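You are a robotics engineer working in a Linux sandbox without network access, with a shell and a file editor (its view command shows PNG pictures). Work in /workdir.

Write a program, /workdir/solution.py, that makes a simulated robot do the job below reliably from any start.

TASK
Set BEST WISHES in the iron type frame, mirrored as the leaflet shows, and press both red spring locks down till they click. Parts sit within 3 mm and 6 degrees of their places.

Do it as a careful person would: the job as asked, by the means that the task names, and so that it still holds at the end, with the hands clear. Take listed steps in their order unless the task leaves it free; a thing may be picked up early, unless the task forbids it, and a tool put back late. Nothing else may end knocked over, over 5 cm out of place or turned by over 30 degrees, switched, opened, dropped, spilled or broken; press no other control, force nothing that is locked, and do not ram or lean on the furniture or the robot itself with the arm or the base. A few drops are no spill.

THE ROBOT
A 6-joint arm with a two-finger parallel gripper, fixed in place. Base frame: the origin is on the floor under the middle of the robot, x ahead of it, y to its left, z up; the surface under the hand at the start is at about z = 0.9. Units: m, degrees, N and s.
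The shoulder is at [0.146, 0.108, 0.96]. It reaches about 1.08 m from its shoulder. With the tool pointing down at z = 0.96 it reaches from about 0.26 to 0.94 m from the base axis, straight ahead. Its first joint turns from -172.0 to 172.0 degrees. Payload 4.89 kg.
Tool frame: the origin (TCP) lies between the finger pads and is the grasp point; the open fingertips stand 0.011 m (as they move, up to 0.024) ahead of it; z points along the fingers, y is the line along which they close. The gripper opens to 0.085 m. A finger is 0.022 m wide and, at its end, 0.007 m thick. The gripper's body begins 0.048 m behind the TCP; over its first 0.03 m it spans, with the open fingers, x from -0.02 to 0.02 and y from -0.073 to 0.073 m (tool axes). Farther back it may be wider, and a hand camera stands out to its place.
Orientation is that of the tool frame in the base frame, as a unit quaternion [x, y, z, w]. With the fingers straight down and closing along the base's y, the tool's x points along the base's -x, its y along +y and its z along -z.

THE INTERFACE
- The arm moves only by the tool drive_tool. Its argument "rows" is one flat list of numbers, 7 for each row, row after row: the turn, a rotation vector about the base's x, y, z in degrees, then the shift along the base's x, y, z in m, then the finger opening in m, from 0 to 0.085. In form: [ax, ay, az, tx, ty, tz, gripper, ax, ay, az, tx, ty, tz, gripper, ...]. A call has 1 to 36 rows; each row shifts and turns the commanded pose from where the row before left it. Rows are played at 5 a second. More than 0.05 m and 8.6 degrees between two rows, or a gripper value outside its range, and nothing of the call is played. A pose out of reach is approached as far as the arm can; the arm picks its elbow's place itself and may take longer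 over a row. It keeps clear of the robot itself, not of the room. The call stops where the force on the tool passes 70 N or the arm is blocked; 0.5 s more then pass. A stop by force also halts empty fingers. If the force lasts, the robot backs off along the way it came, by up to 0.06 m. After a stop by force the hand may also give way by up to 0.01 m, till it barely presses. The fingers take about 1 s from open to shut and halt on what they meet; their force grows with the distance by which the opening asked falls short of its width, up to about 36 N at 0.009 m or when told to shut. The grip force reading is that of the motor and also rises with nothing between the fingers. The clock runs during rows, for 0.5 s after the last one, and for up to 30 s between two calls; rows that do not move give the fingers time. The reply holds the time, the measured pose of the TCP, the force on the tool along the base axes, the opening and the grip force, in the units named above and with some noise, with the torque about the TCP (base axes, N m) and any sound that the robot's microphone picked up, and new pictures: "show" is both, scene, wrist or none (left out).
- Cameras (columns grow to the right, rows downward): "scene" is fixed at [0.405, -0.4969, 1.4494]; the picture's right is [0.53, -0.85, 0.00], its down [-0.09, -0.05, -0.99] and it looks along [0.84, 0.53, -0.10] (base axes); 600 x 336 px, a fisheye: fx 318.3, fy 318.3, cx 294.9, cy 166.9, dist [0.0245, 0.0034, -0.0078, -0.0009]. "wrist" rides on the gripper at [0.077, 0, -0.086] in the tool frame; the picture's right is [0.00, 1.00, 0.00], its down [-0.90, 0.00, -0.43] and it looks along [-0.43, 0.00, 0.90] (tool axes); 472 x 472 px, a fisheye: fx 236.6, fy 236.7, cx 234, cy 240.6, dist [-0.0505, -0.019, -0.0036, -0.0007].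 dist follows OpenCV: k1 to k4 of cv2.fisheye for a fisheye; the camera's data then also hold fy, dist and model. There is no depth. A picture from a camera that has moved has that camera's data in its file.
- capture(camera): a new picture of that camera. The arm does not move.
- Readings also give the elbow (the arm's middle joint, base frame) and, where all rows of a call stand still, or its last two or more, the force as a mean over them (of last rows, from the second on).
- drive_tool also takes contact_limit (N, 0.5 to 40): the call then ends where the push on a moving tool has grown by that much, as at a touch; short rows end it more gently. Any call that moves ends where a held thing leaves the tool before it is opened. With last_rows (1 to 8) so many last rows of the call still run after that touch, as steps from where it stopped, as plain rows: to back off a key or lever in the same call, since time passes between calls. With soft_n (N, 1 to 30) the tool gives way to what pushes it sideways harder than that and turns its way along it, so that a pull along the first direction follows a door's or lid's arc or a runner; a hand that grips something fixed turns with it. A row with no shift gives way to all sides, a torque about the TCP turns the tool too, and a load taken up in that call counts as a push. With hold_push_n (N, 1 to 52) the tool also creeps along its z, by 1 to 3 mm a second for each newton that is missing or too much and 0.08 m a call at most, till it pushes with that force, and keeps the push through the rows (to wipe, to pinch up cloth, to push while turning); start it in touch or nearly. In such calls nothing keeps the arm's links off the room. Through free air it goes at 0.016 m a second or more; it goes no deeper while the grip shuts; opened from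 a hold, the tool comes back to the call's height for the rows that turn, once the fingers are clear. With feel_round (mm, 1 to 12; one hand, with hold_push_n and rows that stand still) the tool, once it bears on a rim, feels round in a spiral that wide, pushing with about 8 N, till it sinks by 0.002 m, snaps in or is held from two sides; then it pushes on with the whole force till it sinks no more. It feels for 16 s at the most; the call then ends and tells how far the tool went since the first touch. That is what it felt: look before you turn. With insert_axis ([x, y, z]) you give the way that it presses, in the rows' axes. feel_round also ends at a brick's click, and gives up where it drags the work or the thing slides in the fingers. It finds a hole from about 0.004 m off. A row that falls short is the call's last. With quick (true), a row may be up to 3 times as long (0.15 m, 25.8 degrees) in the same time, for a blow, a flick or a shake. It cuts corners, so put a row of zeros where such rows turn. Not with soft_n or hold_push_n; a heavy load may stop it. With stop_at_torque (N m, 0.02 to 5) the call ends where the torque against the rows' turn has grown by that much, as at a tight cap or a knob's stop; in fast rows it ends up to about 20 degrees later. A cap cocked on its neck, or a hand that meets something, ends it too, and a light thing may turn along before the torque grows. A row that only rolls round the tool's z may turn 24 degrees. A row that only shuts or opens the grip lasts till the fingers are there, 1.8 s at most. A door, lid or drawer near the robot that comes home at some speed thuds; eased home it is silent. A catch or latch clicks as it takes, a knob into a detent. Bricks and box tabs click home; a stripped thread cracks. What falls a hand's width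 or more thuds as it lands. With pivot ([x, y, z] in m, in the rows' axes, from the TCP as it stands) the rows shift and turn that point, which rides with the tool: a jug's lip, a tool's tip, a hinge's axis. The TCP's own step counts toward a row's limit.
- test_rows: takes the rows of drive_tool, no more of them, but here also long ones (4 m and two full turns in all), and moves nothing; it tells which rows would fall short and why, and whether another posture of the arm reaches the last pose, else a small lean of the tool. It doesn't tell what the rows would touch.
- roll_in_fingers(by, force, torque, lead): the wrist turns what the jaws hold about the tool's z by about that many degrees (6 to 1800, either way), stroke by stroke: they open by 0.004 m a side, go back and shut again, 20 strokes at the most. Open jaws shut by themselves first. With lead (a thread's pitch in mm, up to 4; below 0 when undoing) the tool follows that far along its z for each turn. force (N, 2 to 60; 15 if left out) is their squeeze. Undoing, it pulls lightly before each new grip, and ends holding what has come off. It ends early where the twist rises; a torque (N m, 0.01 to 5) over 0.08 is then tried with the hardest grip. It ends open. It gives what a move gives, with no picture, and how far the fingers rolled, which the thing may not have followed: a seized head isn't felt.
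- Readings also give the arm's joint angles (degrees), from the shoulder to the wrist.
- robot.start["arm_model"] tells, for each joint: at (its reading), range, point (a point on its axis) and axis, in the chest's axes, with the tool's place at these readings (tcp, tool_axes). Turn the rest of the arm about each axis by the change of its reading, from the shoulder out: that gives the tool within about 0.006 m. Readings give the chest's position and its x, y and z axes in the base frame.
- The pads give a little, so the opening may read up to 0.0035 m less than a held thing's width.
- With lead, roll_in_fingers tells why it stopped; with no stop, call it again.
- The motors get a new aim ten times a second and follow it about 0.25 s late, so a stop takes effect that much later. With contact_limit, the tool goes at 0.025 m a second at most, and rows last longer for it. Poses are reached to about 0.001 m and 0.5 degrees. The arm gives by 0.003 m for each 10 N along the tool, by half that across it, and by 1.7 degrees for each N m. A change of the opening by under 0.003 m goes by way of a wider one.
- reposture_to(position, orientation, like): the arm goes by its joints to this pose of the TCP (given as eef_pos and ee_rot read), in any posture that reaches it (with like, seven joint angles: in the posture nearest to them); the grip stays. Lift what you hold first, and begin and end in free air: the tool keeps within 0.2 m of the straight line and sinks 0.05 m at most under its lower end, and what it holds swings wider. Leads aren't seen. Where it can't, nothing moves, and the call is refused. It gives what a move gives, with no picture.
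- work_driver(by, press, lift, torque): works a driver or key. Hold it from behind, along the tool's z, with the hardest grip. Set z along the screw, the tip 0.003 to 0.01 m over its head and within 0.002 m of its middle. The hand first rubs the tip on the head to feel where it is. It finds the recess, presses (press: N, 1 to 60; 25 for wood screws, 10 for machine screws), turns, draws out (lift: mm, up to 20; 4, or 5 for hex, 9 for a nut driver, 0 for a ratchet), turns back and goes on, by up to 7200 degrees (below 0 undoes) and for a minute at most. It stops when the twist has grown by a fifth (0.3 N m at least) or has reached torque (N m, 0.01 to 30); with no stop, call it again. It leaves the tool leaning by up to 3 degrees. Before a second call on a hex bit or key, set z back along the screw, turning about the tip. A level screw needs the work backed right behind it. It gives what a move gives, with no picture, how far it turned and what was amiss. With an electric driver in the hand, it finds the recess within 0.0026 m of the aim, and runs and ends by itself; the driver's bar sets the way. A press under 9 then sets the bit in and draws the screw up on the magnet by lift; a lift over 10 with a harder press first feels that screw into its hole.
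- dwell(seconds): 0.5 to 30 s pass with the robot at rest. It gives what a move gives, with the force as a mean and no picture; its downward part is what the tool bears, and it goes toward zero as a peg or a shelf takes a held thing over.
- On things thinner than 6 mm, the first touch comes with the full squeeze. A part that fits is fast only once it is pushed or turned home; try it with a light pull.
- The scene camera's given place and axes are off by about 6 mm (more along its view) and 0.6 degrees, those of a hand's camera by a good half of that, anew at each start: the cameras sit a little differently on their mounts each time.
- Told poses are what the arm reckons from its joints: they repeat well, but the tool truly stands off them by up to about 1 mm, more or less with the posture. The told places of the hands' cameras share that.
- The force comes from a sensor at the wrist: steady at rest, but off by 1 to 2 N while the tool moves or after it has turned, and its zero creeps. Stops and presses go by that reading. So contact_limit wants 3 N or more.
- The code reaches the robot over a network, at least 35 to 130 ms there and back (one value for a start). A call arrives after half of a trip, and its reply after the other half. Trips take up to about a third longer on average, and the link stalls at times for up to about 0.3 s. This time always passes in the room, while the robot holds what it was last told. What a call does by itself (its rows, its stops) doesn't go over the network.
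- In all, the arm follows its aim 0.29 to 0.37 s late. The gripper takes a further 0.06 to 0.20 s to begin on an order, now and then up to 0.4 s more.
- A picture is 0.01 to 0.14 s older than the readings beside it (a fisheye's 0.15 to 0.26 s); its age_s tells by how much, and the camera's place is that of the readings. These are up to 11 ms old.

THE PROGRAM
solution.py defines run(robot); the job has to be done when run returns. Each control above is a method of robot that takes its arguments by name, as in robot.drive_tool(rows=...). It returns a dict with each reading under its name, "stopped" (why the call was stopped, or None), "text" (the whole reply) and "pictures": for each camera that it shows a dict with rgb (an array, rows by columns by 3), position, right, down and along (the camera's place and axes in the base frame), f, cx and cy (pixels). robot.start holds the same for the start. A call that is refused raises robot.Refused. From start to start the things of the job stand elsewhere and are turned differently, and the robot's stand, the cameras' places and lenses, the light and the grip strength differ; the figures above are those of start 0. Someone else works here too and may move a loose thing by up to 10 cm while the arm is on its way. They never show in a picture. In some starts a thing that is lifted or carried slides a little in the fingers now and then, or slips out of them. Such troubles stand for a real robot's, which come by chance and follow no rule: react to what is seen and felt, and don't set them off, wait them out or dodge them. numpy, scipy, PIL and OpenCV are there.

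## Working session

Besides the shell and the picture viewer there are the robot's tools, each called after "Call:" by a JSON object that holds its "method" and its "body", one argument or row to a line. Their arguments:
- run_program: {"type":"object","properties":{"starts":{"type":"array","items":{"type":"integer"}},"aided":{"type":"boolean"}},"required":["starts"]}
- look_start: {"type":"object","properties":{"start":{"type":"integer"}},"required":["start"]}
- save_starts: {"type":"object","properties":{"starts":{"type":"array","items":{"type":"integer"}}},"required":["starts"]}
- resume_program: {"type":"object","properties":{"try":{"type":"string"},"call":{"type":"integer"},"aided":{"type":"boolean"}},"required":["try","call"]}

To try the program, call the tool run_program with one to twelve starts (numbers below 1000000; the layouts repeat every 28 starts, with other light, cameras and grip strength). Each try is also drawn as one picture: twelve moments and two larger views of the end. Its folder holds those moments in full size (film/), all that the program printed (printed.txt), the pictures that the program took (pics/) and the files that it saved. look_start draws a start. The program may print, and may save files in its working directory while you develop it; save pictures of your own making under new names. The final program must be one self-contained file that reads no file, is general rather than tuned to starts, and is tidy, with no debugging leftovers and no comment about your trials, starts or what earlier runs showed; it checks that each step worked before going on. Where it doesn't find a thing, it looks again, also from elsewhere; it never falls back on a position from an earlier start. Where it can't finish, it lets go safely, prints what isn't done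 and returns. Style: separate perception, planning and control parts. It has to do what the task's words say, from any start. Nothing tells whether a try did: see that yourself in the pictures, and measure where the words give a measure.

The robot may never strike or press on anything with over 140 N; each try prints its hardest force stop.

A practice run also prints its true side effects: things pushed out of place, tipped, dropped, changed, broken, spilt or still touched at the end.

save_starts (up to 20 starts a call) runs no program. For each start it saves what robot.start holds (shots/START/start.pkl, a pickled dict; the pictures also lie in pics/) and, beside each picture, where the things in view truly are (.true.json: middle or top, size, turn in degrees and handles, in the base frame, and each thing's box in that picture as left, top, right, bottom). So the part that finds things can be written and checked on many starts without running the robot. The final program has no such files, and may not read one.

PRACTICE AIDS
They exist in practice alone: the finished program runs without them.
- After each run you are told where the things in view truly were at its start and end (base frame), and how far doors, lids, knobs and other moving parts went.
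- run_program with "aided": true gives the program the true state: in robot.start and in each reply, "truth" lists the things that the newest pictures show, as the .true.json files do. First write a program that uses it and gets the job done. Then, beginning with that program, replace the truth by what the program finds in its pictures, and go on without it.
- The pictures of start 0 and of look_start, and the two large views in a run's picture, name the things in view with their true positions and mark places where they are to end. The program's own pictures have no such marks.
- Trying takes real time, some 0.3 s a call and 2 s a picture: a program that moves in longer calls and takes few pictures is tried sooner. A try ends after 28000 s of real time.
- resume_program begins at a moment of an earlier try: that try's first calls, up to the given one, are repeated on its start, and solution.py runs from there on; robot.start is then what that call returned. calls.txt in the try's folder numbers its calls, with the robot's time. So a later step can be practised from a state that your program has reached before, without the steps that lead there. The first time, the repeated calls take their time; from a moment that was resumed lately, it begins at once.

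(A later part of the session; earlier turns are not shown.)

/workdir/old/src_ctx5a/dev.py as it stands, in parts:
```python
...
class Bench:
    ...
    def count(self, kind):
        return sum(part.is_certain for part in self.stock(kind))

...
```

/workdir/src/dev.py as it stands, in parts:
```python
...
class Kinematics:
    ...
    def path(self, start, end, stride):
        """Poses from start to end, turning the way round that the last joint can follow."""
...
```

View /workdir/v/a.png

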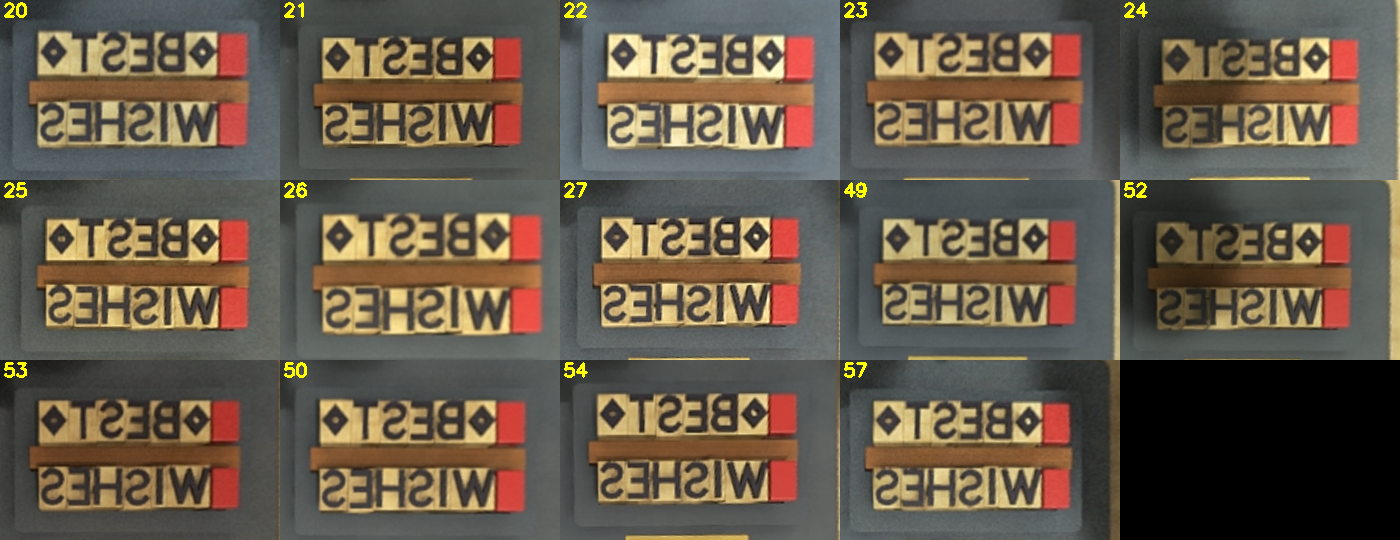

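```bash
cd /workdir && cmp solution.py old/solution_final_14of14.py && echo same && wc -l solution.py && ls runs | tail -20 && ls runs/034_start26 && ls runs/034_start26/pics | wc -l && cat runs/034_start26/printed.txt && cat tools/ends.py
```

```text
same
1967 solution.py
033_start29
033_start34
033_start44
033_start45
033_start47
033_start66
034_start20
034_start21
034_start22
034_start23
034_start24
034_start25
034_start26
034_start27
035_start49
035_start50
035_start52
035_start53
035_start54
035_start57
calls.txt
film
film.png
pics
printed.txt
solution.py
248
The type is set and both locks have clicked.
import sys; sys.path.insert(0,'tools')
from ds import *
import json
# frame x y yaw | kind x y yaw ... (mm), copied from the replies
T={20:"612 -145 -135|r612 -145 -135,*604 -177 -135,T644 -137 -135,S631 -101 -135,E625 -156 -135,B615 -166 -135,*655 -126 -135,S601 -132 45,E622 -111 -135,H612 -122 -135,S634 -147 45,I593 -140 -135,W582 -150 -135,l593 -188 45,l569 -164 45",
21:"485 430 -90|r485 430 -90,*502 474 -90,T502 459 -90,S468 474 90,E502 431 -90,B502 417 -89,*502 402 -90,S502 445 -90,E469 461 -90,H469 446 90,S468 431 -90,I469 420 -90,W469 405 -90,l468 386 90,l502 386 91",
22:"718 -39 -135|r718 -38 -135,*710 -71 45,T750 -30 -135,S707 -26 45,E731 -50 -135,B721 -60 -135,*761 -20 45,S737 5 45,E728 -5 -135,H717 -15 45,S740 -41 45,I699 -34 -135,W688 -44 -135,l699 -82 -135,l675 -58 45",
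23:"683 -215 -135|r683 -216 45,*675 -248 -135,T715 -207 -135,S705 -217 45,E695 -227 -135,B685 -237 -135,*725 -197 45,S702 -172 -135,E692 -182 -135,H682 -192 -135,S672 -203 45,I664 -211 45,W653 -221 -135,l663 -259 45,l639 -234 -134",
24:"635 -370 -90|r635 -370 -90,*652 -326 -90,T652 -341 -90,S619 -369 -90,E618 -339 -90,B652 -383 -90,*652 -398 90,S618 -326 90,E652 -369 -90,H618 -354 90,S652 -355 -90,I619 -380 -90,W618 -395 -90,l652 -414 -90,l618 -414 90",
25:"430 -485 180|r430 -485 0,*402 -502 180,T459 -502 180,S431 -468 0,E431 -502 180,B417 -502 180,*474 -502 0,S444 -502 0,E461 -469 -180,H446 -469 -180,S474 -469 180,I420 -468 0,W405 -468 -180,l386 -502 1,l386 -468 0",
26:"753 -145 -135|r754 -145 45,*745 -177 -135,T786 -137 -135,S773 -102 -135,E763 -111 -135,B756 -166 -135,*796 -126 45,S776 -147 45,E766 -156 -135,H752 -121 45,S742 -132 45,I735 -140 -135,W723 -150 -135,l710 -164 45,l734 -188 45",
27:"682 -145 -135|r682 -145 -135,*725 -126 45,T715 -136 -135,S705 -146 -135,E695 -156 -135,B685 -166 -135,*675 -177 45,S671 -132 -135,E692 -111 -135,H682 -121 -135,S701 -101 45,I663 -139 45,W653 -150 -135,l663 -188 45,l639 -164 -135",
49:"485 430 -90|r485 430 -90,*502 474 -90,T502 459 -90,S468 474 90,E468 461 -90,B502 417 -90,*502 402 -90,S502 445 90,E502 431 -90,H468 446 90,S468 431 -90,I468 420 -90,W468 405 -90,l468 386 90,l502 386 90",
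52:"635 -370 -90|r635 -370 -90,*652 -398 -90,T652 -341 -90,S618 -369 -90,E618 -339 -90,B652 -383 -90,*652 -326 -90,S618 -326 90,E652 -369 -90,H618 -354 90,S652 -355 -90,I618 -380 -90,W618 -395 -90,l652 -414 -90,l618 -414 90",
53:"430 -485 180|r430 -485 0,*402 -502 180,T459 -502 180,S431 -468 180,E431 -502 180,B417 -502 180,*474 -502 0,S444 -502 0,E461 -468 180,H446 -469 180,S474 -468 0,I420 -469 0,W405 -469 180,l386 -502 0,l386 -468 0",
50:"718 -39 -135|r718 -38 -135,*710 -71 45,T750 -30 -135,S707 -26 45,E727 -5 -135,B721 -60 -135,*761 -20 45,S737 5 -135,E730 -50 -135,H718 -15 45,S740 -40 45,I699 -34 -135,W689 -45 -135,l675 -58 45,l699 -82 46",
54:"753 -145 -135|r754 -145 -135,*745 -177 -136,T786 -137 -135,S773 -102 -135,E763 -111 -135,B756 -166 -135,*796 -126 45,S775 -146 45,E766 -156 -135,H753 -121 45,S742 -132 45,I735 -140 -135,W723 -150 -135,l734 -188 -135,l710 -164 45",
57:"576 -180 -135|r576 -180 45,*619 -161 45,T609 -172 -135,S596 -137 45,E589 -192 -135,B579 -202 -135,*568 -212 -135,S599 -182 45,E586 -146 -135,H576 -156 -135,S565 -167 -135,I558 -175 -135,W547 -186 -135,l533 -199 45,l557 -223 -134"}
K={**LETTERS,'l':LOCK,'r':BAR}; ims=[]
for s,t in T.items():
    f,ps=t.split('|'); x,y,a=map(float,f.split()); F=Pose.level((x,y,900),a); S=layout(); d=[];e=[]
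    for p in ps.split(','):
        k=K[p[0]]; x,y,w=map(float,p[1:].split()); q=min((q for q in S if q.kind is k),key=lambda q:apart(F(q.centre),np.r_[x,y,0])); S.remove(q)
        d.append(apart(F(q.centre),np.r_[x,y,0])); e.append(min(abs(wrap(w-a+h)) for h in (0,180)[:1+k.symmetric]))
    run=glob.glob('runs/03[45]_start%d'%s)[0]
    c=''.join(l.split()[-1][0] for l in open(run+'/calls.txt') if l[0].isdigit())
    import re; groups=[m.group().count('c') for m in re.finditer(r'c(d{1,2}c)*',c)]
    print(s,'worst %.1f mm %.0f deg'%(max(d),max(e)),'long look groups',[(i,g) for i,g in enumerate(groups) if g>4][1:])
    j=sorted(glob.glob(run+'/pics/*wrist.json'))[-1]; P=json.load(open(j)); P['rgb']=cv2.imread(j[:-4]+'png')
    v=View(dict(pictures=dict(wrist=P),ee_rot=[0,0,0,1],eef_pos=[0,0,0],grip_width=.085))
    g=F(lattice(np.arange(-70,70,.5),np.arange(45,-45,-.5),[35]).reshape(280,180,3).transpose(1,0,2))
    im=cv2.remap(P['rgb'],v.project(g).astype(np.float32),None,cv2.INTER_CUBIC); cv2.putText(im,str(s),(3,16),0,.6,(0,255,255),2); ims.append(im)
ims+=[ims[0]*0]; cv2.imwrite('v/a.png',np.vstack([np.hstack(ims[i:i+5]) for i in (0,5,10)]))
```

```bash
cd /workdir && wc -l runs/034_start26/calls.txt && tail -130 runs/034_start26/calls.txt | cut -c1-220
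```

```text
452 runs/034_start26/calls.txt
323 528.7 s capture
324 530.4 s drive_tool
325 532.0 s drive_tool
326 533.3 s drive_tool
327 534.3 s drive_tool
328 538.0 s drive_tool
329 538.1 s capture
330 539.5 s drive_tool
331 541.1 s drive_tool
332 543.4 s drive_tool
333 545.3 s drive_tool
334 546.7 s drive_tool
335 547.8 s drive_tool
336 549.4 s drive_tool
337 549.4 s capture
338 553.0 s drive_tool
339 553.2 s capture
340 554.9 s drive_tool
341 555.0 s capture
342 558.5 s drive_tool
343 558.5 s capture
344 560.1 s drive_tool
345 560.2 s capture
346 562.5 s drive_tool
347 564.2 s drive_tool
348 565.6 s drive_tool
349 566.5 s drive_tool
350 567.6 s drive_tool
351 568.6 s drive_tool
352 570.3 s drive_tool
353 570.4 s capture
354 572.4 s drive_tool
355 572.5 s capture
356 574.4 s drive_tool
357 574.5 s capture
358 576.3 s drive_tool
359 576.3 s capture
360 578.3 s drive_tool
361 578.4 s capture
362 582.6 s drive_tool
363 582.6 s capture
364 592.1 s drive_tool
365 592.2 s capture
366 593.7 s drive_tool
367 593.8 s capture
368 596.5 s drive_tool
369 596.6 s capture
370 600.2 s drive_tool
371 600.3 s capture
372 603.9 s drive_tool
373 604.0 s capture
374 612.1 s drive_tool
375 612.2 s capture
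376 624.2 s drive_tool
377 625.4 s drive_tool
378 625.5 s capture
379 627.0 s drive_tool
380 627.1 s capture
381 629.3 s drive_tool
382 631.0 s drive_tool
383 632.4 s drive_tool
384 633.3 s drive_tool
385 636.5 s drive_tool
386 636.6 s capture
387 638.0 s drive_tool
388 639.5 s drive_tool
389 641.8 s drive_tool
390 643.1 s drive_tool
391 644.8 s drive_tool
392 646.4 s drive_tool
393 646.5 s capture
394 651.7 s drive_tool
395 651.8 s capture
396 653.4 s drive_tool
397 653.5 s capture
398 656.4 s drive_tool
399 656.5 s capture
400 660.1 s drive_tool
401 660.2 s capture
402 664.0 s drive_tool
403 664.1 s capture
404 672.2 s drive_tool
405 673.1 s drive_tool
406 673.2 s capture
407 683.0 s drive_tool
408 684.8 s drive_tool
409 686.3 s drive_tool
410 687.2 s drive_tool
411 692.0 s drive_tool
412 694.4 s drive_tool
413 695.3 s drive_tool
414 696.4 s drive_tool
415 697.4 s drive_tool
416 702.2 s drive_tool
417 702.3 s capture
418 703.9 s drive_tool
419 704.0 s capture
420 706.0 s drive_tool
421 707.8 s drive_tool
422 709.1 s drive_tool
423 710.0 s drive_tool
424 713.8 s drive_tool
425 713.9 s capture
426 715.1 s drive_tool
427 716.6 s drive_tool
428 719.0 s drive_tool
429 720.3 s drive_tool
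430 721.4 s drive_tool
431 722.9 s drive_tool
432 723.0 s capture
433 726.6 s drive_tool
434 726.7 s capture
435 728.5 s drive_tool
436 728.5 s capture
437 732.8 s drive_tool
438 732.9 s capture
439 734.1 s drive_tool
440 737.8 s drive_tool
441 738.9 s drive_tool
442 740.2 s drive_tool
443 740.3 s capture
444 741.4 s drive_tool
445 745.1 s drive_tool
446 746.0 s drive_tool
447 749.6 s drive_tool
448 749.7 s capture
449 751.4 s drive_tool
450 751.5 s capture
451 753.3 s drive_tool
452 754.5 s drive_tool
```

```bash
cd /workdir && ls runs/034_start26/pics | grep png | tail -50 | tr '\n' ' '; echo; python3 - <<'E'
import glob,cv2,numpy as np,os
fs=sorted(glob.glob('runs/034_start26/pics/*wrist.png'))
fs=fs[-38:-2]
ims=[]
for f in fs:
    im=cv2.resize(cv2.imread(f),(310,310),interpolation=cv2.INTER_AREA)
    cv2.putText(im,os.path.basename(f)[:3],(3,18),0,.6,(0,255,255),2); ims.append(im)
cv2.imwrite('v/s26a.png',np.vstack([np.hstack(ims[i:i+6]) for i in (0,6,12)]))
cv2.imwrite('v/s26b.png',np.vstack([np.hstack(ims[i:i+6]) for i in (18,24,30)]))
E
```

```text
305_wrist.png 307_wrist.png 314_wrist.png 323_wrist.png 325_wrist.png 328_wrist.png 334_wrist.png 344_wrist.png 347_wrist.png 349_wrist.png 360_wrist.png 362_wrist.png 369_wrist.png 377_wrist.png 379_wrist.png 381_wrist.png 383_wrist.png 386_wrist.png 394_wrist.png 396_wrist.png 398_wrist.png 400_wrist.png 402_wrist.png 404_wrist.png 407_wrist.png 409_wrist.png 411_wrist.png 413_wrist.png 415_wrist.png 417_wrist.png 421_wrist.png 423_wrist.png 429_wrist.png 436_wrist.png 438_wrist.png 440_wrist.png 442_wrist.png 445_wrist.png 447_wrist.png 450_wrist.png 462_wrist.png 464_wrist.png 470_wrist.png 477_wrist.png 479_wrist.png 481_wrist.png 484_wrist.png 489_wrist.png 494_wrist.png 496_wrist.png 
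```

View /workdir/v/s26a.png

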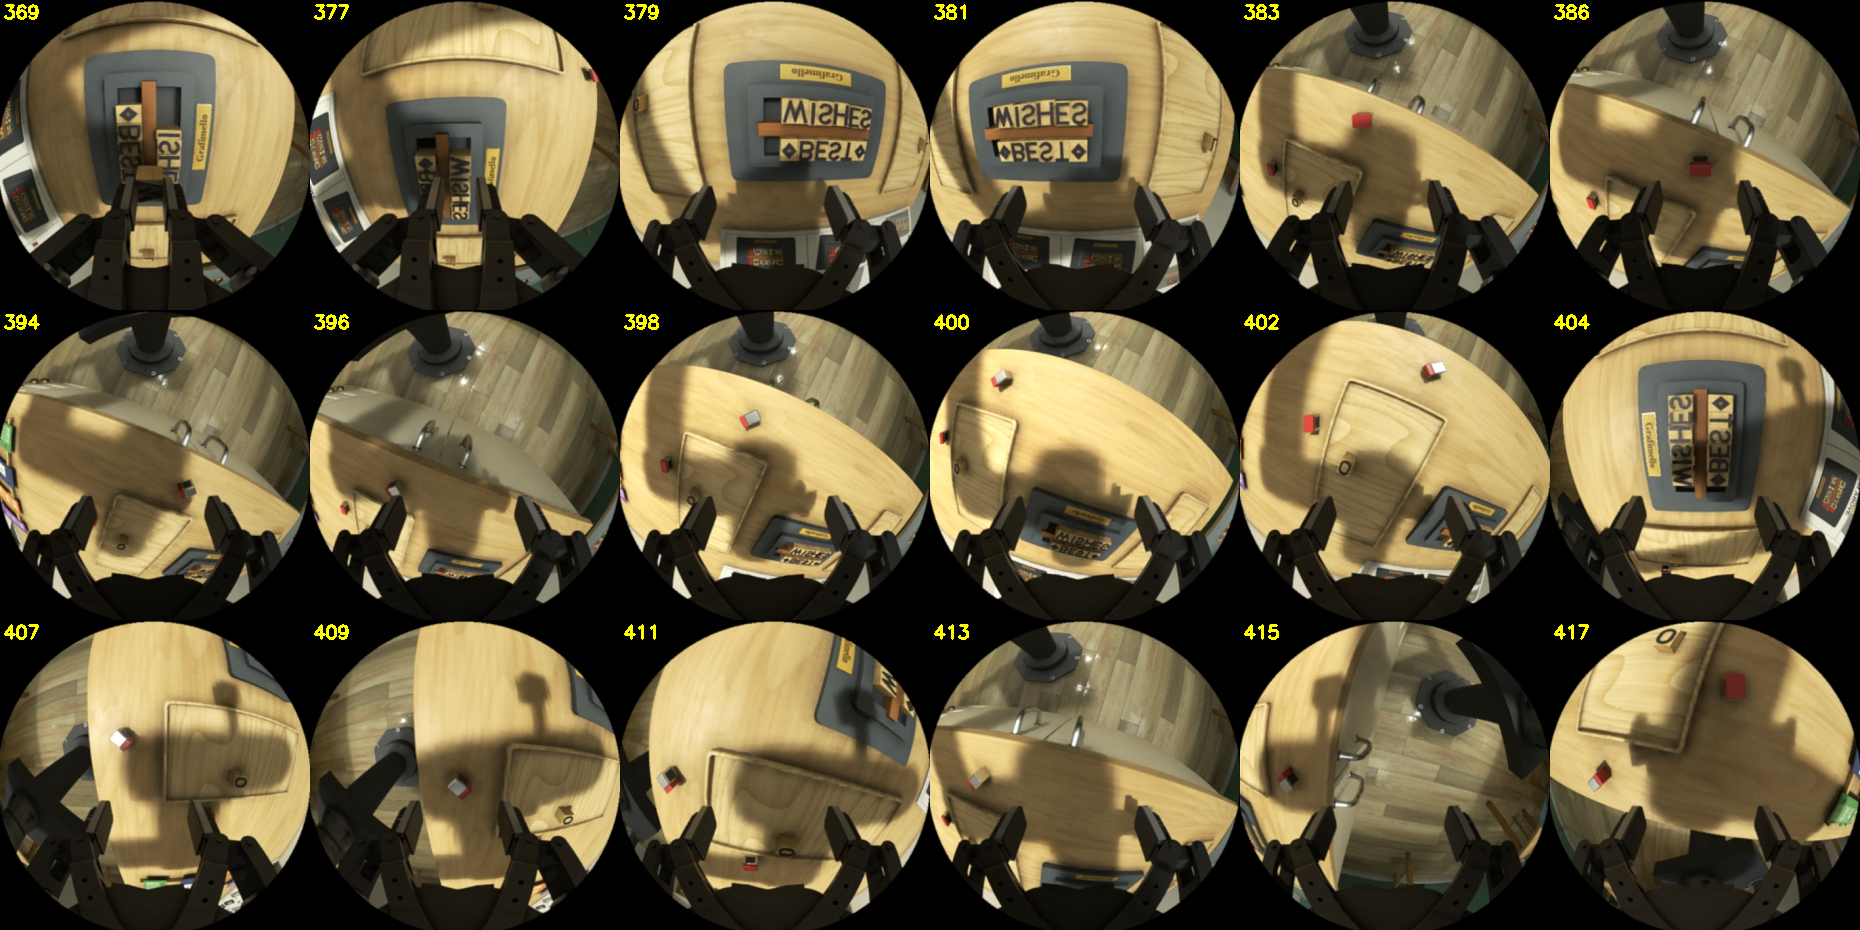

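View /workdir/v/s26b.png

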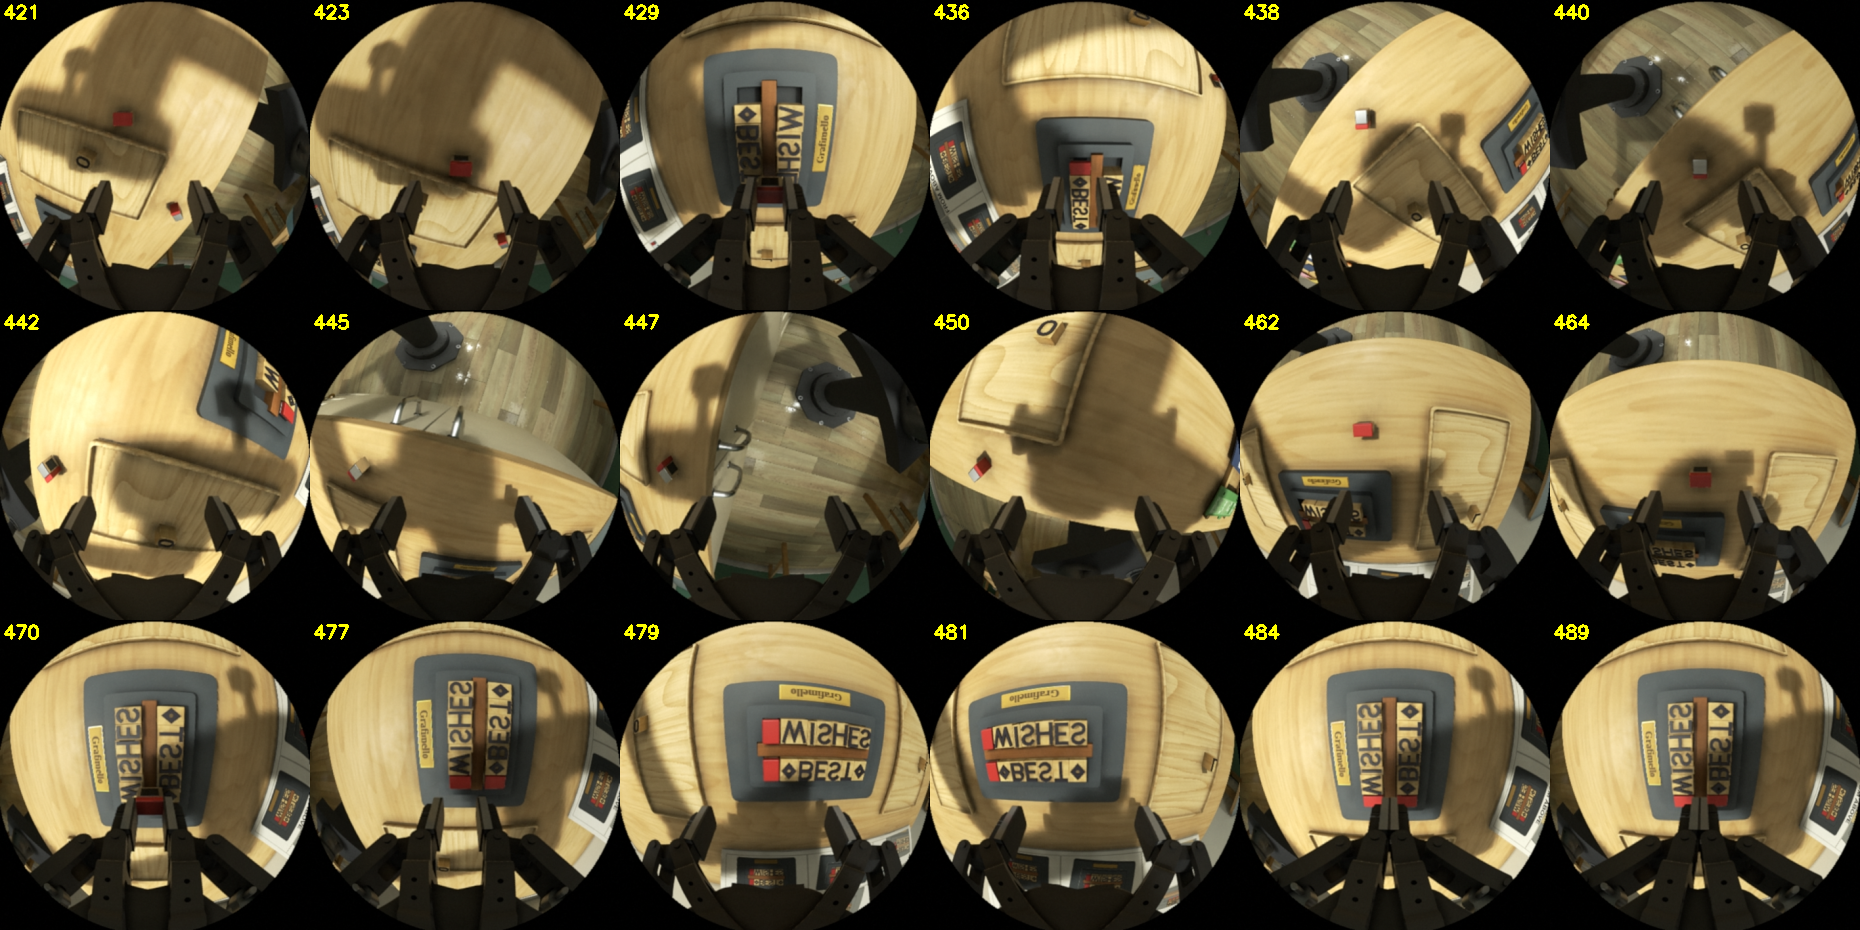

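```bash
cd /workdir && python3 - <<'E'
import glob,cv2,numpy as np,os,re
for s in (23,49,54,27,53,57):
    run=glob.glob('runs/03[45]_start%d'%s)[0]
    c=''.join(l.split()[-1][0] for l in open(run+'/calls.txt') if l[0].isdigit())
    fs=sorted(glob.glob(run+'/pics/*wrist.png'))
    ncap=c.count('c')
    off=len(fs)-ncap
    gs=[(c[:m.start()].count('c'),m.group().count('c')) for m in re.finditer(r'c(d{1,2}c)*',c)]
    big=[g for g in gs[1:] if g[1]>4]
    print(s,len(fs),ncap,gs[0],big)
    rows=[]
    for a,n in big:
        sel=fs[max(0,a+off-3):a+off-3+18]
        ims=[]
        for f in sel:
            im=cv2.resize(cv2.imread(f),(300,300),interpolation=cv2.INTER_AREA)
            cv2.putText(im,'%d:%s'%(s,os.path.basename(f)[:3]),(3,18),0,.6,(0,255,255),2); ims.append(im)
        while len(ims)<18: ims.append(ims[0]*0)
        rows+= [np.hstack(ims[i:i+6]) for i in (0,6,12)]
    if rows: cv2.imwrite('v/x%d.png'%s,np.vstack(rows))
E
```

```text
23 107 106 (0, 2) [(2, 29), (53, 11), (89, 5)]
49 107 106 (0, 3) [(3, 29), (38, 11), (90, 5)]
54 112 111 (0, 3) [(3, 29), (64, 11), (94, 5)]
27 103 102 (0, 2) [(2, 29), (73, 7), (85, 5)]
53 111 110 (0, 2) [(2, 35), (62, 6), (93, 5)]
57 117 116 (0, 2) [(2, 35), (43, 7), (50, 6), (99, 5)]
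```

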